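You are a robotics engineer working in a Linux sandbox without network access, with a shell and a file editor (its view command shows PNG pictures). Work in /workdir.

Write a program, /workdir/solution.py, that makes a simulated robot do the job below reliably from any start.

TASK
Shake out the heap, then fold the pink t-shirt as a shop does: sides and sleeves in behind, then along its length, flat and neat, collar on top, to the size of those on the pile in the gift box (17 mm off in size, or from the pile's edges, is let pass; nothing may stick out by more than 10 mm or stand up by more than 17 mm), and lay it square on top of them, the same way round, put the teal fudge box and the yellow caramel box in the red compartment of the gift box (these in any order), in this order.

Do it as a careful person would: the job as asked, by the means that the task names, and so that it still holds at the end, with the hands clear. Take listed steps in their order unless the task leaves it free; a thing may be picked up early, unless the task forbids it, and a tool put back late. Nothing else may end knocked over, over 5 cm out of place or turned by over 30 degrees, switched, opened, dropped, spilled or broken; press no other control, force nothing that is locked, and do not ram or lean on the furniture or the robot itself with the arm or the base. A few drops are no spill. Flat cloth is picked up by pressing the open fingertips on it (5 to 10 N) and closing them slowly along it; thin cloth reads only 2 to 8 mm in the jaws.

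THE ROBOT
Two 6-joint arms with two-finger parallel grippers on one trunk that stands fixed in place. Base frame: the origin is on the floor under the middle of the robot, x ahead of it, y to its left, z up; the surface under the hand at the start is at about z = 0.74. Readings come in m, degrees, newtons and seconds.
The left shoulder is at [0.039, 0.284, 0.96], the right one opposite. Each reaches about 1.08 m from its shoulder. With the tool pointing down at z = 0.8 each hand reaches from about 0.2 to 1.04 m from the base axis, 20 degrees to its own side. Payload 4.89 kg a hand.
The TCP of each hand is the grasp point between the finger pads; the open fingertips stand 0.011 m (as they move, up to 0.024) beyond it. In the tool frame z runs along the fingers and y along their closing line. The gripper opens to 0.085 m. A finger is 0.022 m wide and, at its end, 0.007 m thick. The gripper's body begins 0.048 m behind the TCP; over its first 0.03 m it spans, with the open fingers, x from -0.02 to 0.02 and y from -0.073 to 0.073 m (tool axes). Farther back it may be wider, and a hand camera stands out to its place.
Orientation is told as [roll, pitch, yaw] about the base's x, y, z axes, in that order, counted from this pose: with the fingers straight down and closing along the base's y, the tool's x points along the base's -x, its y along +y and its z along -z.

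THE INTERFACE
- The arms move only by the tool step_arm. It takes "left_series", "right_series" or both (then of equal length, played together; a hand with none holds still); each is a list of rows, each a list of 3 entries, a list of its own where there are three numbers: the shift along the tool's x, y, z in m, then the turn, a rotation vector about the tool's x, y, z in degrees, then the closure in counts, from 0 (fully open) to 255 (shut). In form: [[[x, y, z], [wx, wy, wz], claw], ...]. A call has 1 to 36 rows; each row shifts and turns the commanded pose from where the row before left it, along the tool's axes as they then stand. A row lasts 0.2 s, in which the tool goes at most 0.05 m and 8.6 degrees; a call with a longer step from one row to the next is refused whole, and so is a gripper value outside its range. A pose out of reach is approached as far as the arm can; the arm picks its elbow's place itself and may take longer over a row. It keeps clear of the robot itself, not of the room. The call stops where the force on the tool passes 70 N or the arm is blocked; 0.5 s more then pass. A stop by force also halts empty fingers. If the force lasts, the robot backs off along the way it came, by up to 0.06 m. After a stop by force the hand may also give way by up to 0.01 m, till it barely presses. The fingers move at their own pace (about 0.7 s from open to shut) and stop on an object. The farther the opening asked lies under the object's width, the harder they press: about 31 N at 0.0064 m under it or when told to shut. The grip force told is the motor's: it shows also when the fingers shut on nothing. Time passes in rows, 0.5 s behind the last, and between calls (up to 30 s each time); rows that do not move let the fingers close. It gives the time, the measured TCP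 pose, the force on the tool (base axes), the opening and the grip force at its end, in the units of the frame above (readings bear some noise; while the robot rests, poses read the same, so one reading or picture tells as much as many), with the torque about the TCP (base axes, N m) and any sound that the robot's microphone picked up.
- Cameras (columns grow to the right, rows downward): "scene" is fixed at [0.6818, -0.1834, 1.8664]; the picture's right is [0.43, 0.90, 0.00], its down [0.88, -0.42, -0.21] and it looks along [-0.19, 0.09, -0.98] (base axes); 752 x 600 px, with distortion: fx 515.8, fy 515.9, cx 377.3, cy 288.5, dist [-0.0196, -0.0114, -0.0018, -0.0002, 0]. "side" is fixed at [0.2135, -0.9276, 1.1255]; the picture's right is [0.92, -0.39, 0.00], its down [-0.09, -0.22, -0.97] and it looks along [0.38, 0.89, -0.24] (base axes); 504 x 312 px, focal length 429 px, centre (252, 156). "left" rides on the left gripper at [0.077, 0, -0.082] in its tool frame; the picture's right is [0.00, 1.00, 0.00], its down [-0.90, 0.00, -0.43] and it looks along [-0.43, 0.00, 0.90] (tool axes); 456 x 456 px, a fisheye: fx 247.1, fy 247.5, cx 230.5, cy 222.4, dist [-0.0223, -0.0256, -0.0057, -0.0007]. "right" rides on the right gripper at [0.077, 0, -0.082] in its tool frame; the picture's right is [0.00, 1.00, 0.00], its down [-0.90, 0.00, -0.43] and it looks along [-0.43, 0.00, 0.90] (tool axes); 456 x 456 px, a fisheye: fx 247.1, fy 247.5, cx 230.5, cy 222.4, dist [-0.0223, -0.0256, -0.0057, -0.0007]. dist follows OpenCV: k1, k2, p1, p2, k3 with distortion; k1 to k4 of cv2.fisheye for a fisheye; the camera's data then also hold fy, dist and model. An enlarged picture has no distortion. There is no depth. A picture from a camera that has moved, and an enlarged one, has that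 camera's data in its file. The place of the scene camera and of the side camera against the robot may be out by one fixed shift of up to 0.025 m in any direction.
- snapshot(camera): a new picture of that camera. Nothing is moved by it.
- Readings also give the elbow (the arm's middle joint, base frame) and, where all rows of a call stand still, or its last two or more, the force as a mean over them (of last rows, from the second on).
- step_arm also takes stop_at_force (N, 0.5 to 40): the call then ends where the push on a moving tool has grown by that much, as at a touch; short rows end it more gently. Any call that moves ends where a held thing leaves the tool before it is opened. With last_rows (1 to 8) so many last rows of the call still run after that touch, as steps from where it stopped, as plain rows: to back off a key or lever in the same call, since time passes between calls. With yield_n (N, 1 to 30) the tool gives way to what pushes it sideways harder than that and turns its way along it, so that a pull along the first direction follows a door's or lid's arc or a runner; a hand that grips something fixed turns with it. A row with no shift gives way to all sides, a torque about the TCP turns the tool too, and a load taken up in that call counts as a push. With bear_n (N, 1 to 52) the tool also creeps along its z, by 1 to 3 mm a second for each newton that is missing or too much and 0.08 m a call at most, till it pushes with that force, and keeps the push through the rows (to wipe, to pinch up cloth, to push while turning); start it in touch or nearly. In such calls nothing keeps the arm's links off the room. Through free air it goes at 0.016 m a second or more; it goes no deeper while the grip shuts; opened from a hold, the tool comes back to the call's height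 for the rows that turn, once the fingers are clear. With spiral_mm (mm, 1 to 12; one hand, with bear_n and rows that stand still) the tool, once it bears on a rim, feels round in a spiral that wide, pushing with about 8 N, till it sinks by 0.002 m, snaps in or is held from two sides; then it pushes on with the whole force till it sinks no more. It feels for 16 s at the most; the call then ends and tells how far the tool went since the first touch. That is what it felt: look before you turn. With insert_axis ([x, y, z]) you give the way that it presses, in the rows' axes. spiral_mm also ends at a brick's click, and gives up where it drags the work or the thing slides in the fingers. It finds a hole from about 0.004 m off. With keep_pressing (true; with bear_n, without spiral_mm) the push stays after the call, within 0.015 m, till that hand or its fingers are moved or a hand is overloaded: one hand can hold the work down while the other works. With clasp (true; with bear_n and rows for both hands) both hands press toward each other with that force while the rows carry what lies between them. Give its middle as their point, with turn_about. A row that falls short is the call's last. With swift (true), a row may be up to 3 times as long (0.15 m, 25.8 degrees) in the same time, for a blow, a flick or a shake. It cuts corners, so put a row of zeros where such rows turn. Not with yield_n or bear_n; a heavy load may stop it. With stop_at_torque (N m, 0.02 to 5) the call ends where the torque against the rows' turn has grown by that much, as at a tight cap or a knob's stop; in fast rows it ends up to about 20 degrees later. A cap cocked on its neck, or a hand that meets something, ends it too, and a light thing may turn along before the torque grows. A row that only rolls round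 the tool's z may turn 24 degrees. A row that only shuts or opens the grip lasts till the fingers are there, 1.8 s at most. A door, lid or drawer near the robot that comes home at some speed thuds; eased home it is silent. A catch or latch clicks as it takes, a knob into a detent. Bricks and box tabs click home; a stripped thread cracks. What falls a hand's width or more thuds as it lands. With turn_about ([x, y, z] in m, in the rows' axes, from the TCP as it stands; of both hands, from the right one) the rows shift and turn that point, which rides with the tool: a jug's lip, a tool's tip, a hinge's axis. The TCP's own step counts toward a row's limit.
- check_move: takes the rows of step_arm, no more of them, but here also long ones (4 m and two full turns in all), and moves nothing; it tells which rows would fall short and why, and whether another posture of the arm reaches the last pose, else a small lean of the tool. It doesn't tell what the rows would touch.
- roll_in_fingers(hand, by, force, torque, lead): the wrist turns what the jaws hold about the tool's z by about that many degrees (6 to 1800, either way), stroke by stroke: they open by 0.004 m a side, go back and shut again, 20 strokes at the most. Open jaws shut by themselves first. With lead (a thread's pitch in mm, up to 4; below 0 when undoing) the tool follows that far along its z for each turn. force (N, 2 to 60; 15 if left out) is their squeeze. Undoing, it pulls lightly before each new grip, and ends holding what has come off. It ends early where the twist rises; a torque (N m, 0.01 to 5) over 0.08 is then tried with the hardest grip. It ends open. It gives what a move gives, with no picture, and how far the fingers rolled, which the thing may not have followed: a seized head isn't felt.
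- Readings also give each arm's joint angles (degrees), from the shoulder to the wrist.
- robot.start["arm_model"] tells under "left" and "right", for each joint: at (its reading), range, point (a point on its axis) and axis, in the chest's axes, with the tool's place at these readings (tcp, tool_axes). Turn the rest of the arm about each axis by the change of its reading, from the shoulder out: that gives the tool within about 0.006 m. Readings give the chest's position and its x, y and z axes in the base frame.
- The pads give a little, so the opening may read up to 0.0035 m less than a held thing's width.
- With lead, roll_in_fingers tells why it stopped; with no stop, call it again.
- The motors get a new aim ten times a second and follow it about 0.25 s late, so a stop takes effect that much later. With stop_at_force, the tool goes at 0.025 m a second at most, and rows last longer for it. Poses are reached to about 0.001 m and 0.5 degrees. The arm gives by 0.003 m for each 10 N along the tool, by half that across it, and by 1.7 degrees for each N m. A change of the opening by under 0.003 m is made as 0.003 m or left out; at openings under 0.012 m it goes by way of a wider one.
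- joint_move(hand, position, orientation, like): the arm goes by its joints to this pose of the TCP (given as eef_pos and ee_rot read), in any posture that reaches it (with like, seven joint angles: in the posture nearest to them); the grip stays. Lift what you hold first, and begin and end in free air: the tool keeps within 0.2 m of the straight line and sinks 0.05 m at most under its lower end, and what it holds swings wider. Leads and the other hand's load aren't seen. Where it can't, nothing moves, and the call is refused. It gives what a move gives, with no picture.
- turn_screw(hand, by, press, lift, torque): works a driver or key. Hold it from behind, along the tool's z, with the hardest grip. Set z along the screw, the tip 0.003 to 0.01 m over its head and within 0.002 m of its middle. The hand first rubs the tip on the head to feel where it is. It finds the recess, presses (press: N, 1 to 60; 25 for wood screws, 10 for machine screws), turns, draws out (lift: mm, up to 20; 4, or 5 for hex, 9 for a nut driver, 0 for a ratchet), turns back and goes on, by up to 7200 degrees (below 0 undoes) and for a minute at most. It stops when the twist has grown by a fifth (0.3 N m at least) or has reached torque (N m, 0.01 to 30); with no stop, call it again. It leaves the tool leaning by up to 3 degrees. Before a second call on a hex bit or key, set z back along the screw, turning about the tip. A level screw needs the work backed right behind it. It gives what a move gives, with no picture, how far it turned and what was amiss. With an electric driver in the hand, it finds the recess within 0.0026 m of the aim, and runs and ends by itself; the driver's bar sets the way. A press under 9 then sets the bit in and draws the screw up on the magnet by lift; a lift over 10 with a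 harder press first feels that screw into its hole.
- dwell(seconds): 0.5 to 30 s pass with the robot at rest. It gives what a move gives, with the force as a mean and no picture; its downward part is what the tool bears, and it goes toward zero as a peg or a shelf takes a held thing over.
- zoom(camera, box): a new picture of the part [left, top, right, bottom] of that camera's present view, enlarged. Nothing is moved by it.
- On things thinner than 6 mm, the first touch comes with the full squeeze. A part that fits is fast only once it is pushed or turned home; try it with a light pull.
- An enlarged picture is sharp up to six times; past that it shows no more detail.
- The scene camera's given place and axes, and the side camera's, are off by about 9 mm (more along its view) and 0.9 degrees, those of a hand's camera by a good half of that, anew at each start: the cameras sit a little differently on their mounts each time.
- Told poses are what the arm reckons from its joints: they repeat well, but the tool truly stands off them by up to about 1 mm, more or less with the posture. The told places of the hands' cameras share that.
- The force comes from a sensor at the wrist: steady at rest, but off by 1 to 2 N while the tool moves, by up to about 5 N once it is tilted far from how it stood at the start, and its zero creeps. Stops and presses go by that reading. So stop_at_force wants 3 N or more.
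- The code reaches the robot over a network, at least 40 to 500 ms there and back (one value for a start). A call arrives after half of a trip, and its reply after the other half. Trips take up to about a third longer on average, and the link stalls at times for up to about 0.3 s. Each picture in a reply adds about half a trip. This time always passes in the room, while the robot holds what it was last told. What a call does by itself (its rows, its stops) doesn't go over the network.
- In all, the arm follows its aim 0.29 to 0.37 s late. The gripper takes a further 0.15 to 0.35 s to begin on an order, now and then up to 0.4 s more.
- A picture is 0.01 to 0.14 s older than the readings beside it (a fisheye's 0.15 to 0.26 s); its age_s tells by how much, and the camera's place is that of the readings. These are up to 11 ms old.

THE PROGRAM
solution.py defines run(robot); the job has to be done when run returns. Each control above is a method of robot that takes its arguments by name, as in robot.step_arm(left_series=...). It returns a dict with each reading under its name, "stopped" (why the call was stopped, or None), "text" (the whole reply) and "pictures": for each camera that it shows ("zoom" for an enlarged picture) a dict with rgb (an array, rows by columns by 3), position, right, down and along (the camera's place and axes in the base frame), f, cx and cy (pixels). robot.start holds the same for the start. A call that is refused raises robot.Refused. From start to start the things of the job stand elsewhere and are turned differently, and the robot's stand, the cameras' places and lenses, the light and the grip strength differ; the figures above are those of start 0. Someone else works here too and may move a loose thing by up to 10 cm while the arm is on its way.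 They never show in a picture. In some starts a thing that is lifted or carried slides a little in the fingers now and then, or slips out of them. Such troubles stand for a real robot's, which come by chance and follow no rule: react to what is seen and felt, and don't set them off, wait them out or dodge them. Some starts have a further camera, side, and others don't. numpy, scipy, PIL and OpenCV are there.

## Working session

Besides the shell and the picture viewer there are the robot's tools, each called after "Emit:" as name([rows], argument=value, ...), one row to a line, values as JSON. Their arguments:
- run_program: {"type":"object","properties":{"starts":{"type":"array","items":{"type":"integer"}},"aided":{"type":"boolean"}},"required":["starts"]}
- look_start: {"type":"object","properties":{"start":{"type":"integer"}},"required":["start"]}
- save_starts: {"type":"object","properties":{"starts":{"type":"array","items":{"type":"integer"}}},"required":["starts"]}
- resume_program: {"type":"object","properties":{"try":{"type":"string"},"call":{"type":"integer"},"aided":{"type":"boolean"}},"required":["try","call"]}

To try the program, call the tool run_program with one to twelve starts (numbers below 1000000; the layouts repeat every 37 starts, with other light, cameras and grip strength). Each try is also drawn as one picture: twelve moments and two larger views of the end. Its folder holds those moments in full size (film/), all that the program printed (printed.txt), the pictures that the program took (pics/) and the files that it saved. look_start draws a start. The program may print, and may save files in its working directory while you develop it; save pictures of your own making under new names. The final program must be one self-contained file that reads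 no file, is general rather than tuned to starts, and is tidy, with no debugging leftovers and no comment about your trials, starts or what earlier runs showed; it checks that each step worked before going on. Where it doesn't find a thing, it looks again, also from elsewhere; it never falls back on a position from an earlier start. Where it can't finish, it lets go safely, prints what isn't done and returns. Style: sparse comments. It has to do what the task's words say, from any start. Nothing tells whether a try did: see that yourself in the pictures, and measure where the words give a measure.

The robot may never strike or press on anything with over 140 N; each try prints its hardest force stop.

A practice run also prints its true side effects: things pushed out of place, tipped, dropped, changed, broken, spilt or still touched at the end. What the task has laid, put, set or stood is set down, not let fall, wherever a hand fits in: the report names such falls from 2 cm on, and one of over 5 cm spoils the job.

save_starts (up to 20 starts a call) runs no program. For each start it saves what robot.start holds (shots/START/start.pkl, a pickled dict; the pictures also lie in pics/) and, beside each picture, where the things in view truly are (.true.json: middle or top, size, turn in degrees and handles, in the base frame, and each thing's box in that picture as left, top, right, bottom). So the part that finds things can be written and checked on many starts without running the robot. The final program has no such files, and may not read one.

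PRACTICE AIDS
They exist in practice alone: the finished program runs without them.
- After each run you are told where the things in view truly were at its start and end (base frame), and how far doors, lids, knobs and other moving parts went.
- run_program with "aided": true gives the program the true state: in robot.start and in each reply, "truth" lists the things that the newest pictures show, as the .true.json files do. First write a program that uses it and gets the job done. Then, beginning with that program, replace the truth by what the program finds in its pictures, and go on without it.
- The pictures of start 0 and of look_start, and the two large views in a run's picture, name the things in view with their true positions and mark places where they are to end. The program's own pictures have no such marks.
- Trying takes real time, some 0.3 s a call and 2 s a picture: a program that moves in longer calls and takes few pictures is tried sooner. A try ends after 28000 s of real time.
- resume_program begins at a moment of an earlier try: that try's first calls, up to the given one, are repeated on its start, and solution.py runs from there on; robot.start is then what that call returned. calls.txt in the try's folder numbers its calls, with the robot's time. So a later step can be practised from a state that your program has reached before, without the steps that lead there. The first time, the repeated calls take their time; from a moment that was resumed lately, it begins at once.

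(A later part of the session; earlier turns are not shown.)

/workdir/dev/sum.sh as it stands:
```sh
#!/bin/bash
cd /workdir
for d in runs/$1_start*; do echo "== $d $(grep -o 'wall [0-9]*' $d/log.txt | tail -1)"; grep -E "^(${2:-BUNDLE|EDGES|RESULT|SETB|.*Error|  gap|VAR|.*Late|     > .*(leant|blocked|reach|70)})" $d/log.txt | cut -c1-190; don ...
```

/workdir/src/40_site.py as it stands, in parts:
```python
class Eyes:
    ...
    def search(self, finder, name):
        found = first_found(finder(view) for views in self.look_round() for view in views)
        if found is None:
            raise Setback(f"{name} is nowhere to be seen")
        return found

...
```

Emit:
run_program(starts=[2,10,15,14,18,19,5,13,44,54,40,53], aided=true)

```text
start 2: the program ran to its end; ended at 557 s after 238 calls; force stops 0; side effects: none; picture: runs/032_start2/film.png
truly, at the start (base frame, m): pink t-shirt middle [0.613, -0.433, 0.772], its own corners (two of the hem, then the upper outer ends) [[0.562, -0.493, 0.741], [0.606, -0.435, 0.741], [0.719, -0.466, 0.741], [0.52, -0.419, 0.741]], the middle of its top edge [0.688, -0.388, 0.745], 21% lying open; teal fudge box middle [0.905, 0.309, 0.76], turned -132.0 degrees; red compartment of the gift box top [0.923, 0.212, 0.752], turned -132.0 degrees; yellow caramel box middle [0.825, 0.22, 0.76], turned -132.0 degrees
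truly, at the end (base frame, m): pink t-shirt middle [0.724, -0.181, 0.744], its own corners (two of the hem, then the upper outer ends) [[0.934, -0.33, 0.743], [0.95, -0.038, 0.753], [0.626, 0.053, 0.745], [0.644, -0.344, 0.741]], the middle of its top edge [0.528, -0.185, 0.742], 94% lying open; teal fudge box middle [0.905, 0.309, 0.76], turned -132.0 degrees; red compartment of the gift box top [0.924, 0.212, 0.752], turned -132.0 degrees; yellow caramel box middle [0.825, 0.22, 0.76], turned -132.0 degrees
Shaking the shirt out again: it isn't folded to size.
Shaking the shirt out again: its other cuff isn't to be seen.
Shaking the shirt out again: its other cuff isn't to be seen.
Shaking the shirt out again: its other cuff isn't to be seen.
Shaking the shirt out again: its other cuff isn't to be seen.
Shaking the shirt out again: it lies face up.

start 10: the program ran to its end; ended at 546 s after 238 calls; force stops 0; side effects: none; picture: runs/032_start10/film.png
truly, at the start (base frame, m): pink t-shirt middle [0.557, -0.312, 0.772], its own corners (two of the hem, then the upper outer ends) [[0.517, -0.381, 0.741], [0.55, -0.316, 0.741], [0.666, -0.326, 0.741], [0.462, -0.315, 0.741]], the middle of its top edge [0.622, -0.255, 0.745], 21% lying open; teal fudge box middle [0.841, 0.407, 0.76], turned 8.0 degrees; red compartment of the gift box top [0.848, 0.286, 0.752], turned -132.0 degrees; yellow caramel box middle [0.749, 0.293, 0.76], turned -132.0 degrees
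truly, at the end (base frame, m): pink t-shirt middle [0.968, 0.176, 0.805], its own corners (two of the hem, then the upper outer ends) [[1.081, 0.168, 0.814], [1.013, 0.119, 0.812], [0.972, 0.131, 0.806], [1.008, 0.158, 0.805]], the middle of its top edge [1.045, 0.104, 0.795], 29% lying open; teal fudge box middle [0.841, 0.407, 0.76], turned 8.0 degrees; red compartment of the gift box top [0.848, 0.286, 0.752], turned -132.0 degrees; yellow caramel box middle [0.749, 0.293, 0.76], turned -132.0 degrees; folded white t-shirt middle [0.969, 0.177, 0.783], turned -131.0 degrees; folded red t-shirt middle [0.977, 0.173, 0.762], turned -132.0 degrees; brown gift box middle [0.95, 0.195, 0.762], turned -132.0 degrees; present board middle [0.925, 0.217, 0.744], turned -132.0 degrees
Shaking the shirt out again: it isn't folded to size.
Shaking the shirt out again: its other cuff isn't to be seen.
Shaking the shirt out again: its other cuff isn't to be seen.
Shaking the shirt out again: its other cuff isn't to be seen.
Shaking the shirt out again: it isn't folded to size.

start 15: the program ran to its end; ended at 518 s after 230 calls; force stops 0; side effects: none; picture: runs/032_start15/film.png
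truly, at the start (base frame, m): pink t-shirt middle [0.993, -0.368, 0.772], its own corners (two of the hem, then the upper outer ends) [[0.976, -0.445, 0.741], [0.988, -0.373, 0.741], [1.101, -0.347, 0.741], [0.904, -0.4, 0.741]], the middle of its top edge [1.037, -0.293, 0.745], 21% lying open; teal fudge box middle [0.626, 0.322, 0.76], turned -94.0 degrees; red compartment of the gift box top [0.701, 0.257, 0.752], turned -94.0 degrees; yellow caramel box middle [0.618, 0.202, 0.76], turned -94.0 degrees; present board middle [0.804, 0.25, 0.744], turned -94.0 degrees; folded white t-shirt middle [0.863, 0.245, 0.783], turned -93.0 degrees; brown gift box middle [0.836, 0.248, 0.762], turned -94.0 degrees; folded red t-shirt middle [0.869, 0.243, 0.762], turned -94.0 degrees
truly, at the end (base frame, m): pink t-shirt middle [0.673, -0.179, 0.749], its own corners (two of the hem, then the upper outer ends) [[0.633, 0.064, 0.752], [0.735, -0.141, 0.755], [0.635, -0.443, 0.758], [0.695, 0.016, 0.743]], the middle of its top edge [0.584, -0.216, 0.743], 42% lying open; teal fudge box middle [0.626, 0.322, 0.76], turned -94.0 degrees; red compartment of the gift box top [0.701, 0.257, 0.752], turned -94.0 degrees; yellow caramel box middle [0.618, 0.202, 0.76], turned -94.0 degrees; folded white t-shirt middle [0.863, 0.245, 0.783], turned -93.0 degrees; folded red t-shirt middle [0.869, 0.243, 0.762], turned -94.0 degrees; brown gift box middle [0.836, 0.248, 0.762], turned -94.0 degrees; present board middle [0.804, 0.25, 0.744], turned -94.0 degrees
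Shaking the shirt out again: the fingers closed on nothing.
Shaking the shirt out again: its other cuff isn't to be seen.
Shaking the shirt out again: its other cuff isn't to be seen.
Shaking the shirt out again: it lies face up.
Shaking the shirt out again: it isn't folded to size.
Shaking the shirt out again: its other cuff isn't to be seen.
Shaking the shirt out again: its other cuff isn't to be seen.

start 14: the program ran to its end; ended at 544 s after 247 calls; force stops 0; side effects: none; picture: runs/032_start14/film.png
truly, at the start (base frame, m): pink t-shirt middle [0.652, -0.422, 0.772], its own corners (two of the hem, then the upper outer ends) [[0.676, -0.498, 0.741], [0.65, -0.43, 0.741], [0.736, -0.35, 0.741], [0.591, -0.494, 0.741]], the middle of its top edge [0.654, -0.335, 0.745], 21% lying open; teal fudge box middle [0.265, 0.289, 0.76], turned -26.0 degrees; red compartment of the gift box top [0.351, 0.235, 0.752], turned -94.0 degrees; yellow caramel box middle [0.258, 0.193, 0.76], turned 6.0 degrees; folded white t-shirt middle [0.513, 0.222, 0.783], turned -94.0 degrees; folded red t-shirt middle [0.519, 0.219, 0.762], turned -94.0 degrees; brown gift box middle [0.487, 0.225, 0.762], turned -94.0 degrees; present board middle [0.454, 0.228, 0.744], turned -94.0 degrees
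truly, at the end (base frame, m): pink t-shirt middle [0.496, 0.237, 0.805], its own corners (two of the hem, then the upper outer ends) [[0.583, 0.284, 0.797], [0.584, 0.18, 0.798], [0.497, 0.209, 0.805], [0.518, 0.307, 0.802]], the middle of its top edge [0.611, 0.235, 0.795], 29% lying open; teal fudge box middle [0.265, 0.289, 0.76], turned -26.0 degrees; red compartment of the gift box top [0.351, 0.235, 0.752], turned -94.0 degrees; yellow caramel box middle [0.258, 0.193, 0.76], turned 6.0 degrees; folded white t-shirt middle [0.514, 0.222, 0.783], turned -94.0 degrees; folded red t-shirt middle [0.52, 0.219, 0.762], turned -94.0 degrees; brown gift box middle [0.487, 0.225, 0.762], turned -94.0 degrees; present board middle [0.454, 0.228, 0.744], turned -94.0 degrees
Shaking the shirt out again: it isn't folded neatly.
Shaking the shirt out again: its other cuff isn't to be seen.
Shaking the shirt out again: its other cuff isn't to be seen.
Shaking the shirt out again: it lies face up.
Shaking the shirt out again: it doesn't lie square on the pile.

start 18: the program ran to its end; ended at 477 s after 210 calls; force stops 0; side effects: none; picture: runs/032_start18/film.png
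truly, at the start (base frame, m): pink t-shirt middle [0.756, -0.368, 0.772], its own corners (two of the hem, then the upper outer ends) [[0.774, -0.445, 0.741], [0.754, -0.375, 0.741], [0.845, -0.302, 0.741], [0.69, -0.435, 0.741]], the middle of its top edge [0.764, -0.281, 0.745], 20% lying open; teal fudge box middle [0.376, 0.347, 0.76], turned -94.0 degrees; red compartment of the gift box top [0.45, 0.282, 0.752], turned -94.0 degrees; yellow caramel box middle [0.367, 0.228, 0.76], turned -94.0 degrees; folded white t-shirt middle [0.612, 0.269, 0.783], turned -94.0 degrees; folded red t-shirt middle [0.618, 0.266, 0.762], turned -95.0 degrees; brown gift box middle [0.585, 0.272, 0.762], turned -94.0 degrees; present board middle [0.553, 0.274, 0.744], turned -94.0 degrees
truly, at the end (base frame, m): pink t-shirt middle [0.484, -0.131, 0.747], its own corners (two of the hem, then the upper outer ends) [[0.64, -0.221, 0.743], [0.42, -0.393, 0.752], [0.641, -0.177, 0.741], [0.506, 0.097, 0.743]], the middle of its top edge [0.492, 0.038, 0.742], 54% lying open; teal fudge box middle [0.376, 0.347, 0.76], turned -94.0 degrees; red compartment of the gift box top [0.45, 0.282, 0.752], turned -94.0 degrees; yellow caramel box middle [0.367, 0.228, 0.76], turned -94.0 degrees; folded white t-shirt middle [0.612, 0.269, 0.783], turned -94.0 degrees; folded red t-shirt middle [0.618, 0.266, 0.762], turned -95.0 degrees; brown gift box middle [0.585, 0.272, 0.762], turned -94.0 degrees; present board middle [0.553, 0.274, 0.744], turned -94.0 degrees
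Shaking the shirt out again: it doesn't lie square on the pile.
Shaking the shirt out again: its other cuff isn't to be seen.
Shaking the shirt out again: its other cuff isn't to be seen.
Shaking the shirt out again: its other cuff isn't to be seen.
Shaking the shirt out again: its other cuff isn't to be seen.
Shaking the shirt out again: its other cuff isn't to be seen.

start 19: the program ran to its end; ended at 230 s after 118 calls; force stops 0; side effects: none; picture: runs/032_start19/film.png
truly, at the start (base frame, m): pink t-shirt middle [0.718, -0.335, 0.772], its own corners (two of the hem, then the upper outer ends) [[0.749, -0.408, 0.741], [0.717, -0.343, 0.741], [0.794, -0.256, 0.741], [0.664, -0.413, 0.741]], the middle of its top edge [0.711, -0.249, 0.745], 21% lying open; teal fudge box middle [0.331, 0.388, 0.76], turned -96.0 degrees; red compartment of the gift box top [0.403, 0.321, 0.752], turned -96.0 degrees; yellow caramel box middle [0.318, 0.269, 0.76], turned -96.0 degrees; folded white t-shirt middle [0.565, 0.303, 0.783], turned -95.0 degrees; folded red t-shirt middle [0.57, 0.298, 0.762], turned -96.0 degrees; brown gift box middle [0.538, 0.307, 0.762], turned -96.0 degrees; present board middle [0.505, 0.31, 0.744], turned -96.0 degrees
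truly, at the end (base frame, m): pink t-shirt middle [0.562, 0.306, 0.805], its own corners (two of the hem, then the upper outer ends) [[0.652, 0.312, 0.806], [0.636, 0.276, 0.796], [0.583, 0.262, 0.805], [0.597, 0.257, 0.812]], the middle of its top edge [0.678, 0.311, 0.798], 27% lying open; teal fudge box middle [0.407, 0.377, 0.764], turned -96.0 degrees; red compartment of the gift box top [0.403, 0.321, 0.752], turned -96.0 degrees; yellow caramel box middle [0.397, 0.266, 0.764], turned -96.0 degrees; folded white t-shirt middle [0.565, 0.303, 0.783], turned -95.0 degrees; brown gift box middle [0.538, 0.307, 0.762], turned -96.0 degrees; present board middle [0.505, 0.31, 0.744], turned -96.0 degrees; folded red t-shirt middle [0.57, 0.298, 0.762], turned -96.0 degrees

start 5: the program ran to its end; ended at 445 s after 182 calls; force stops 0; side effects: none; picture: runs/032_start5/film.png
truly, at the start (base frame, m): pink t-shirt middle [0.696, -0.32, 0.772], its own corners (two of the hem, then the upper outer ends) [[0.73, -0.391, 0.741], [0.695, -0.327, 0.741], [0.769, -0.237, 0.741], [0.646, -0.399, 0.741]], the middle of its top edge [0.686, -0.234, 0.745], 21% lying open; teal fudge box middle [0.335, 0.329, 0.76], turned -97.0 degrees; red compartment of the gift box top [0.406, 0.26, 0.752], turned -97.0 degrees; yellow caramel box middle [0.32, 0.254, 0.76], turned -177.0 degrees; folded white t-shirt middle [0.567, 0.239, 0.783], turned -97.0 degrees; folded red t-shirt middle [0.573, 0.233, 0.762], turned -98.0 degrees; brown gift box middle [0.541, 0.243, 0.762], turned -97.0 degrees; present board middle [0.508, 0.247, 0.744], turned -97.0 degrees
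truly, at the end (base frame, m): pink t-shirt middle [0.578, -0.139, 0.745], its own corners (two of the hem, then the upper outer ends) [[0.792, -0.305, 0.742], [0.804, 0.006, 0.742], [0.499, 0.021, 0.741], [0.506, -0.311, 0.741]], the middle of its top edge [0.379, -0.135, 0.742], 93% lying open; teal fudge box middle [0.335, 0.329, 0.76], turned -97.0 degrees; red compartment of the gift box top [0.406, 0.26, 0.752], turned -97.0 degrees; yellow caramel box middle [0.32, 0.254, 0.76], turned -177.0 degrees; folded white t-shirt middle [0.567, 0.239, 0.783], turned -97.0 degrees; folded red t-shirt middle [0.573, 0.233, 0.762], turned -97.0 degrees; brown gift box middle [0.541, 0.243, 0.762], turned -97.0 degrees; present board middle [0.508, 0.247, 0.744], turned -97.0 degrees
Shaking the shirt out again: it isn't folded to size.
Shaking the shirt out again: its other cuff isn't to be seen.
Shaking the shirt out again: its other cuff isn't to be seen.
Shaking the shirt out again: it lies face up.

start 13: the program ran to its end; ended at 294 s after 129 calls; force stops 0; side effects: none; picture: runs/032_start13/film.png
truly, at the start (base frame, m): pink t-shirt middle [0.647, -0.37, 0.772], its own corners (two of the hem, then the upper outer ends) [[0.657, -0.448, 0.741], [0.644, -0.377, 0.741], [0.743, -0.314, 0.741], [0.574, -0.429, 0.741]], the middle of its top edge [0.665, -0.285, 0.745], 20% lying open; teal fudge box middle [0.289, 0.261, 0.76], turned 96.0 degrees; red compartment of the gift box top [0.359, 0.208, 0.752], turned -99.0 degrees; yellow caramel box middle [0.267, 0.14, 0.76], turned -80.0 degrees; folded white t-shirt middle [0.52, 0.182, 0.783], turned -98.0 degrees; folded red t-shirt middle [0.526, 0.175, 0.762], turned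 -99.0 degrees; brown gift box middle [0.494, 0.187, 0.762], turned -99.0 degrees; present board middle [0.462, 0.192, 0.744], turned -99.0 degrees
truly, at the end (base frame, m): pink t-shirt middle [0.513, 0.183, 0.807], its own corners (two of the hem, then the upper outer ends) [[0.608, 0.208, 0.799], [0.576, 0.141, 0.798], [0.512, 0.12, 0.813], [0.568, 0.137, 0.813]], the middle of its top edge [0.628, 0.171, 0.795], 27% lying open; teal fudge box middle [0.367, 0.262, 0.764], turned 82.0 degrees; red compartment of the gift box top [0.359, 0.208, 0.752], turned -99.0 degrees; yellow caramel box middle [0.35, 0.151, 0.764], turned -98.0 degrees; red checked napkin middle [0.643, 0.663, 0.76], its own corners [[0.538, 0.686, 0.741], [0.593, 0.612, 0.741], [0.604, 0.583, 0.741], [0.755, 0.733, 0.741]], 26% lying open; folded white t-shirt middle [0.52, 0.182, 0.783], turned -98.0 degrees

start 44: the program ran to its end; ended at 468 s after 194 calls; force stops 0; side effects: none; picture: runs/032_start44/film.png
truly, at the start (base frame, m): pink t-shirt middle [0.742, -0.312, 0.772], its own corners (two of the hem, then the upper outer ends) [[0.726, -0.389, 0.741], [0.737, -0.317, 0.741], [0.85, -0.29, 0.741], [0.653, -0.345, 0.741]], the middle of its top edge [0.785, -0.237, 0.745], 21% lying open; teal fudge box middle [0.383, 0.39, 0.76], turned -93.0 degrees; red compartment of the gift box top [0.459, 0.327, 0.752], turned -93.0 degrees; yellow caramel box middle [0.378, 0.27, 0.76], turned -93.0 degrees; folded white t-shirt middle [0.622, 0.318, 0.783], turned -92.0 degrees; folded red t-shirt middle [0.628, 0.317, 0.762], turned -93.0 degrees; brown gift box middle [0.595, 0.321, 0.762], turned -93.0 degrees; present board middle [0.562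, 0.322, 0.744], turned -93.0 degrees; red checked napkin middle [0.743, 0.713, 0.76], its own corners [[0.638, 0.736, 0.741], [0.693, 0.662, 0.741], [0.704, 0.633, 0.741], [0.855, 0.783, 0.741]], 26% lying open
truly, at the end (base frame, m): pink t-shirt middle [0.503, -0.124, 0.746], its own corners (two of the hem, then the upper outer ends) [[0.419, 0.147, 0.749], [0.582, -0.073, 0.742], [0.412, -0.359, 0.748], [0.695, -0.008, 0.742]], the middle of its top edge [0.61, -0.252, 0.742], 64% lying open; teal fudge box middle [0.383, 0.39, 0.76], turned -93.0 degrees; red compartment of the gift box top [0.459, 0.327, 0.752], turned -93.0 degrees; yellow caramel box middle [0.378, 0.27, 0.76], turned -93.0 degrees; folded white t-shirt middle [0.622, 0.318, 0.783], turned -92.0 degrees; folded red t-shirt middle [0.628, 0.317, 0.762], turned -93.0 degrees; brown gift box middle [0.595, 0.321, 0.762], turned -93.0 degrees; present board middle [0.562, 0.322, 0.744], turned -93.0 degrees
Shaking the shirt out again: it isn't folded to size.
Shaking the shirt out again: its other cuff isn't to be seen.
Shaking the shirt out again: its other cuff isn't to be seen.
Shaking the shirt out again: it lies face up.
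Shaking the shirt out again: its other cuff isn't to be seen.

start 54: the program ran to its end; ended at 253 s after 118 calls; force stops 0; side effects: none; picture: runs/032_start54/film.png
truly, at the start (base frame, m): pink t-shirt middle [0.871, -0.382, 0.772], its own corners (two of the hem, then the upper outer ends) [[0.892, -0.459, 0.741], [0.869, -0.389, 0.741], [0.958, -0.314, 0.741], [0.807, -0.451, 0.741]], the middle of its top edge [0.877, -0.295, 0.745], 21% lying open; teal fudge box middle [0.472, 0.328, 0.76], turned -93.0 degrees; red compartment of the gift box top [0.548, 0.264, 0.752], turned -93.0 degrees; yellow caramel box middle [0.467, 0.208, 0.76], turned -93.0 degrees; folded white t-shirt middle [0.711, 0.255, 0.783], turned -92.0 degrees; present board middle [0.651, 0.259, 0.744], turned -93.0 degrees; brown gift box middle [0.684, 0.258, 0.762], turned -93.0 degrees; folded red t-shirt middle [0.717, 0.253, 0.762], turned -93.0 degrees
truly, at the end (base frame, m): pink t-shirt middle [0.704, 0.258, 0.805], its own corners (two of the hem, then the upper outer ends) [[0.802, 0.276, 0.802], [0.792, 0.218, 0.802], [0.712, 0.176, 0.806], [0.747, 0.201, 0.814]], the middle of its top edge [0.811, 0.277, 0.801], 27% lying open; teal fudge box middle [0.548, 0.319, 0.764], turned -93.0 degrees; red compartment of the gift box top [0.548, 0.264, 0.752], turned -93.0 degrees; yellow caramel box middle [0.543, 0.207, 0.764], turned -93.0 degrees

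start 40: the program ran to its end; ended at 259 s after 118 calls; force stops 0; side effects: none; picture: runs/032_start40/film.png
truly, at the start (base frame, m): pink t-shirt middle [0.744, -0.4, 0.772], its own corners (two of the hem, then the upper outer ends) [[0.751, -0.479, 0.741], [0.74, -0.407, 0.741], [0.841, -0.348, 0.741], [0.668, -0.458, 0.741]], the middle of its top edge [0.764, -0.316, 0.745], 20% lying open; teal fudge box middle [0.373, 0.288, 0.76], turned -81.0 degrees; red compartment of the gift box top [0.46, 0.241, 0.752], turned -81.0 degrees; yellow caramel box middle [0.392, 0.169, 0.76], turned -81.0 degrees; folded white t-shirt middle [0.621, 0.266, 0.783], turned -80.0 degrees; folded red t-shirt middle [0.629, 0.273, 0.762], turned -81.0 degrees; brown gift box middle [0.594, 0.263, 0.762], turned -81.0 degrees; present board middle [0.562, 0.258, 0.744], turned -81.0 degrees
truly, at the end (base frame, m): pink t-shirt middle [0.611, 0.267, 0.805], its own corners (two of the hem, then the upper outer ends) [[0.675, 0.328, 0.801], [0.686, 0.242, 0.801], [0.634, 0.252, 0.799], [0.67, 0.23, 0.807]], the middle of its top edge [0.73, 0.296, 0.795], 29% lying open; teal fudge box middle [0.45, 0.297, 0.764], turned -81.0 degrees; red compartment of the gift box top [0.46, 0.241, 0.752], turned -81.0 degrees; yellow caramel box middle [0.467, 0.186, 0.764], turned -81.0 degrees; folded white t-shirt middle [0.621, 0.266, 0.783], turned -80.0 degrees; brown gift box middle [0.594, 0.263, 0.762], turned -81.0 degrees; present board middle [0.562, 0.258, 0.744], turned -81.0 degrees; folded red t-shirt middle [0.629, 0.273, 0.762], turned -81.0 degrees

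start 53: the program ran to its end; ended at 237 s after 118 calls; force stops 0; side effects: none; picture: runs/032_start53/film.png
truly, at the start (base frame, m): pink t-shirt middle [0.731, -0.448, 0.772], its own corners (two of the hem, then the upper outer ends) [[0.705, -0.524, 0.741], [0.725, -0.453, 0.741], [0.841, -0.44, 0.741], [0.639, -0.47, 0.741]], the middle of its top edge [0.783, -0.379, 0.745], 21% lying open; teal fudge box middle [0.313, 0.26, 0.76], turned 109.0 degrees; red compartment of the gift box top [0.401, 0.18, 0.752], turned -90.0 degrees; yellow caramel box middle [0.323, 0.12, 0.76], turned -90.0 degrees; folded white t-shirt middle [0.565, 0.179, 0.783], turned -90.0 degrees; folded red t-shirt middle [0.571, 0.179, 0.762], turned -90.0 degrees; brown gift box middle [0.537, 0.18, 0.762], turned -90.0 degrees; present board middle [0.505, 0.18, 0.744], turned -90.0 degrees
truly, at the end (base frame, m): pink t-shirt middle [0.558, 0.181, 0.805], its own corners (two of the hem, then the upper outer ends) [[0.654, 0.217, 0.801], [0.638, 0.168, 0.807], [0.561, 0.134, 0.805], [0.59, 0.126, 0.811]], the middle of its top edge [0.669, 0.177, 0.795], 26% lying open; teal fudge box middle [0.4, 0.239, 0.764], turned 89.0 degrees; red compartment of the gift box top [0.401, 0.18, 0.752], turned -90.0 degrees; yellow caramel box middle [0.402, 0.126, 0.764], turned -90.0 degrees; red checked napkin middle [0.693, 0.613, 0.76], its own corners [[0.588, 0.637, 0.741], [0.643, 0.562, 0.741], [0.654, 0.534, 0.741], [0.804, 0.683, 0.741]], 26% lying open
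```

```bash
cd /workdir; python3 dev/bund.py 032 && dev/sum.sh 032 'BUNDLE|EDGES|RESULT  |SETB|.*Error|  gap|     > .*(leant|blocked|reach|70)' | sed 's/BUNDLE ([^)]*)/B/; s/print [0-9.]* //; s/corners.*hem/hem/; s/SETBACK//' | cut -c1-130
```

```text
== runs/032_start10 wall 2783
B yaw -0.6 size 0.2034 x 0.1813 out 0.0078 vs pile [ 0.0245 -0.4035] 41.5
EDGES [-3. -7.  7.  8.]
RESULT  top 0.823 hem [[97, 36], [85, -48]] neck [85. 36.]
B yaw -43.4 size 0.2208 x 0.2035 out 0.0054 vs pile [0.0011 0.0009] -1.4
 Setback it isn't folded to size
 Setback its other cuff isn't to be seen
 Setback its other cuff isn't to be seen
 Setback its other cuff isn't to be seen
B yaw 4.2 size 0.2234 x 0.1870 out 0.0047 vs pile [ 0.014  -0.3695] 46.1
EDGES [ 5. -8.  9. 18.]
RESULT  top 0.824 hem [[90, 67], [71, -15]] neck [105.  -5.]
B yaw -43.0 size 0.2281 x 0.2157 out 0.0107 vs pile [ 0.0071 -0.003 ] -1.1
 Setback it isn't folded to size
== runs/032_start13 wall 1535
B yaw 1.9 size 0.2082 x 0.1700 out 0.0020 vs pile [ 0.2126 -0.3816] 10.1
EDGES [ 4. -2.  8. -1.]
RESULT  top 0.829 hem [[84, 38], [61, -33]] neck [108.   4.]
B yaw -5.5 size 0.2262 x 0.1929 out 0.0081 vs pile [0.003  0.0026] 2.7
 Missed the fingers didn't keep hold of it
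== runs/032_start14 wall 2755
B yaw 2.5 size 0.2243 x 0.1769 out 0.0030 vs pile [ 0.2107 -0.3888] 6.3
EDGES [  2.   8.  11. -14.]
RESULT  top 0.823 hem [[58, 25], [38, -13]] neck [104.  17.]
B yaw -2.1 size 0.2415 x 0.1847 out 0.0122 vs pile [-0.0036  0.011 ] 1.7
 Setback it isn't folded neatly
 Setback its other cuff isn't to be seen
 Setback its other cuff isn't to be seen
 Setback it lies face up
B yaw -0.0 size 0.2190 x 0.2120 out 0.0160 vs pile [ 0.1993 -0.3925] 3.9
EDGES [-4.  8. 17. -4.]
RESULT  top 0.823 hem [[65, 67], [73, -37]] neck [96. 20.]
B yaw 1.2 size 0.2318 x 0.1958 out 0.0030 vs pile [-0.0066  0.0117] 5.2
 Setback it doesn't lie square on the pile
== runs/032_start15 wall 2535
 Missed the fingers closed on nothing
 Missed the fingers closed on nothing
 Missed the fingers closed on nothing
 Setback its other cuff isn't to be seen
 Setback its other cuff isn't to be seen
 Setback it lies face up
B yaw -2.9 size 0.2200 x 0.2337 out 0.0192 vs pile [-0.0576 -0.4174] 0.4
 Setback it isn't folded to size
 Setback its other cuff isn't to be seen
 Setback its other cuff isn't to be seen
== runs/032_start18 wall 2506
B yaw -3.5 size 0.2299 x 0.1869 out 0.0029 vs pile [ 0.1434 -0.3743] 0.7
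EDGES [ 0.  1. 12.  1.]
RESULT  top 0.823 hem [[75, 31], [91, -33]] neck [105.  16.]
B yaw 0.7 size 0.2250 x 0.1944 out 0.0034 vs pile [-0.0014  0.0042] 4.9
 Setback it doesn't lie square on the pile
 Setback its other cuff isn't to be seen
 Setback its other cuff isn't to be seen
 Setback its other cuff isn't to be seen
 Setback its other cuff isn't to be seen
 Setback its other cuff isn't to be seen
== runs/032_start19 wall 1429
B yaw 2.2 size 0.2292 x 0.1708 out 0.0021 vs pile [ 0.199  -0.3779] 7.9
EDGES [ 7. -5.  5. -4.]
RESULT  top 0.827 hem [[86, 17], [73, -21]] neck [112.  18.]
B yaw -4.7 size 0.2304 x 0.1881 out 0.0060 vs pile [0.0058 0.0037] 1.1
== runs/032_start2 wall 2632
B yaw 4.8 size 0.2260 x 0.1796 out 0.0103 vs pile [-0.0478 -0.4232] 46.4
EDGES [-3.  5. 13. -1.]
RESULT  top 0.826 hem [[78, 40], [44, -64]] neck [97. 25.]
B yaw -37.5 size 0.2292 x 0.2028 out 0.0054 vs pile [-0.0053  0.0047] 4.1
 Setback it isn't folded to size
 Missed the fingers closed on nothing
 Missed the fingers closed on nothing
 Setback its other cuff isn't to be seen
 Setback its other cuff isn't to be seen
 Setback its other cuff isn't to be seen
 Setback its other cuff isn't to be seen
 Setback it lies face up
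== runs/032_start40 wall 1474
B yaw -0.4 size 0.2076 x 0.1830 out 0.0021 vs pile [ 0.0353 -0.4355] -9.5
EDGES [ 7.  4.  2. -0.]
RESULT  top 0.822 hem [[64, 52], [60, -35]] neck [113.  11.]
B yaw 11.4 size 0.2379 x 0.1862 out 0.0018 vs pile [0.0006 0.0002] 2.3
== runs/032_start44 wall 2348
B yaw 1.1 size 0.2099 x 0.1787 out 0.0028 vs pile [ 0.1198 -0.4009] 4.0
EDGES [-6. 10. -3. 14.]
RESULT  top 0.823 hem [[65, 29], [57, -75]] neck [102.   5.]
B yaw -6.0 size 0.2358 x 0.2000 out 0.0052 vs pile [-0.0073 -0.0058] -3.1
 Setback it isn't folded to size
 Setback its other cuff isn't to be seen
 Setback its other cuff isn't to be seen
 Setback it lies face up
 Setback its other cuff isn't to be seen
== runs/032_start5 wall 2303
B yaw -0.3 size 0.2319 x 0.1894 out 0.0053 vs pile [ 0.2065 -0.3602] 6.8
EDGES [12.  7.  7. -1.]
RESULT  top 0.825 hem [[54, 49], [46, -48]] neck [114.  10.]
B yaw -3.9 size 0.2483 x 0.1947 out 0.0048 vs pile [0.001 0.005] 3.2
 Setback it isn't folded to size
 Setback its other cuff isn't to be seen
 Setback its other cuff isn't to be seen
 Setback it lies face up
== runs/032_start53 wall 1388
B yaw -0.1 size 0.2169 x 0.1749 out 0.0067 vs pile [ 0.0915 -0.3991] -0.1
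EDGES [-2. -2. -1. -5.]
RESULT  top 0.827 hem [[89, 38], [73, -11]] neck [104.  -2.]
B yaw -1.8 size 0.2297 x 0.1801 out 0.0023 vs pile [0.0006 0.0034] -1.8
== runs/032_start54 wall 1474
B yaw -1.3 size 0.2099 x 0.1869 out 0.0093 vs pile [ 0.004  -0.4217] 1.4
EDGES [-2. -2.  8. -3.]
RESULT  top 0.824 hem [[90, 24], [81, -34]] neck [99. 25.]
B yaw -1.1 size 0.2243 x 0.1923 out 0.0062 vs pile [-0.0007  0.005 ] 1.6
```

View /workdir/dev/v.jpg

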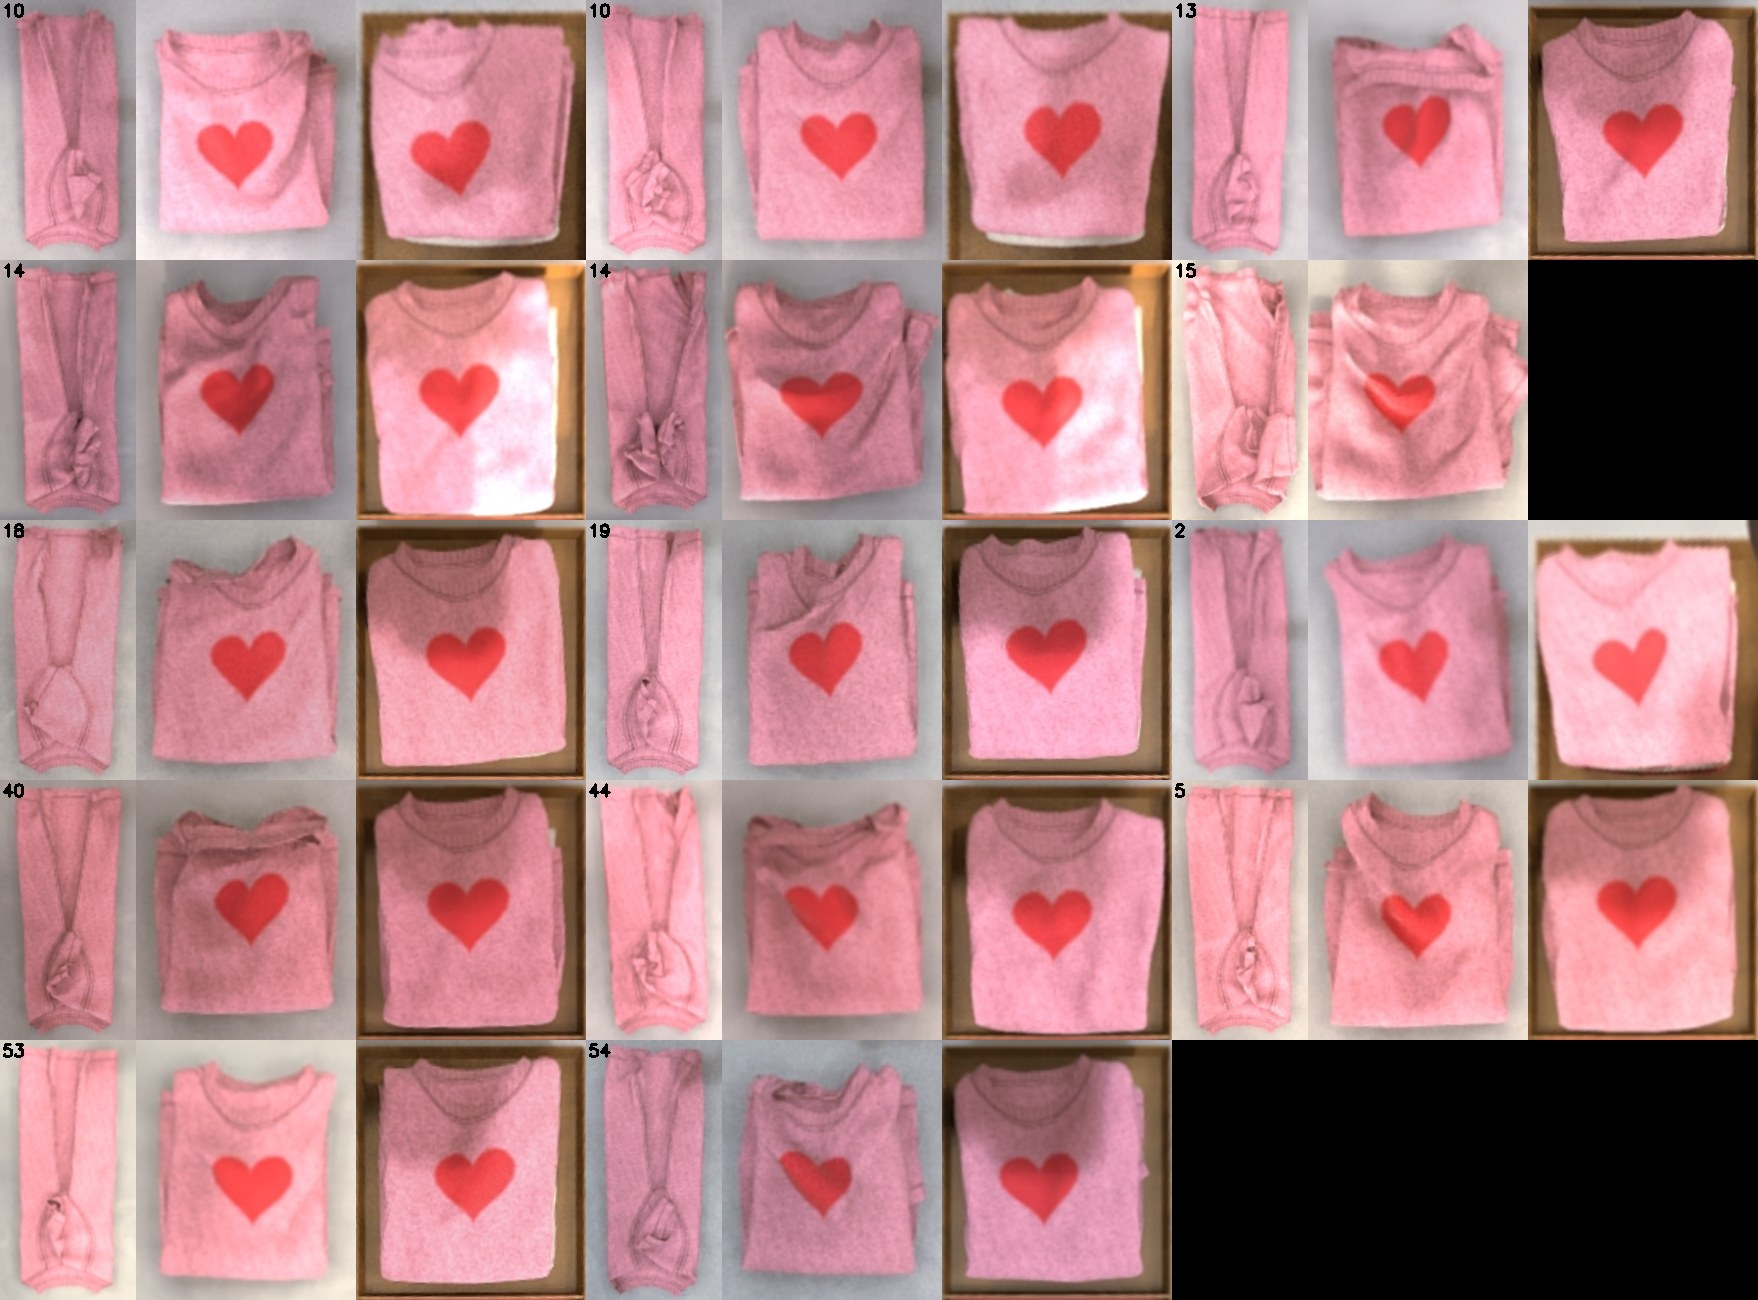

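```bash
cd /workdir && python3 - <<'E'
import glob,cv2,numpy as np,re
rows=[]
for run in ('032_start18','032_start2','032_start44'):
    d='/workdir/runs/'+run; t=open(d+'/log.txt').read(); n0=int(re.search(r'STEP check_pile call (\d+)',t)[1]); ims=[]; last=-9
    cuff={}; n=0
    for l in t.split('\n'):
        m=re.match(r'\[(\d+)\]',l)
        if m: n=int(m[1])
        if l.startswith('STEP'): step=l.split()[1]
        if l.startswith('CUFF'): cuff[n]=step[:6]+' '+l.split()[1]
    for f in sorted(glob.glob(d+'/plan_*.png')):
        n=int(f[-7:-4])
        if n<=n0+6 or n not in cuff: continue
        im=cv2.resize(cv2.imread(f),(180,180),interpolation=cv2.INTER_AREA); cv2.putText(im,f'{n} {cuff[n]}',(2,14),0,0.5,(0,0,0),1); ims.append(im)
    ims+=[np.zeros((180,180,3),np.uint8)]*(-len(ims)%9); rows+=[np.hstack(ims[i:i+9]) for i in range(0,len(ims),9)]
cv2.imwrite('/workdir/dev/v.jpg',np.vstack(rows),[1,85])
E
```

```text
(no output)
```

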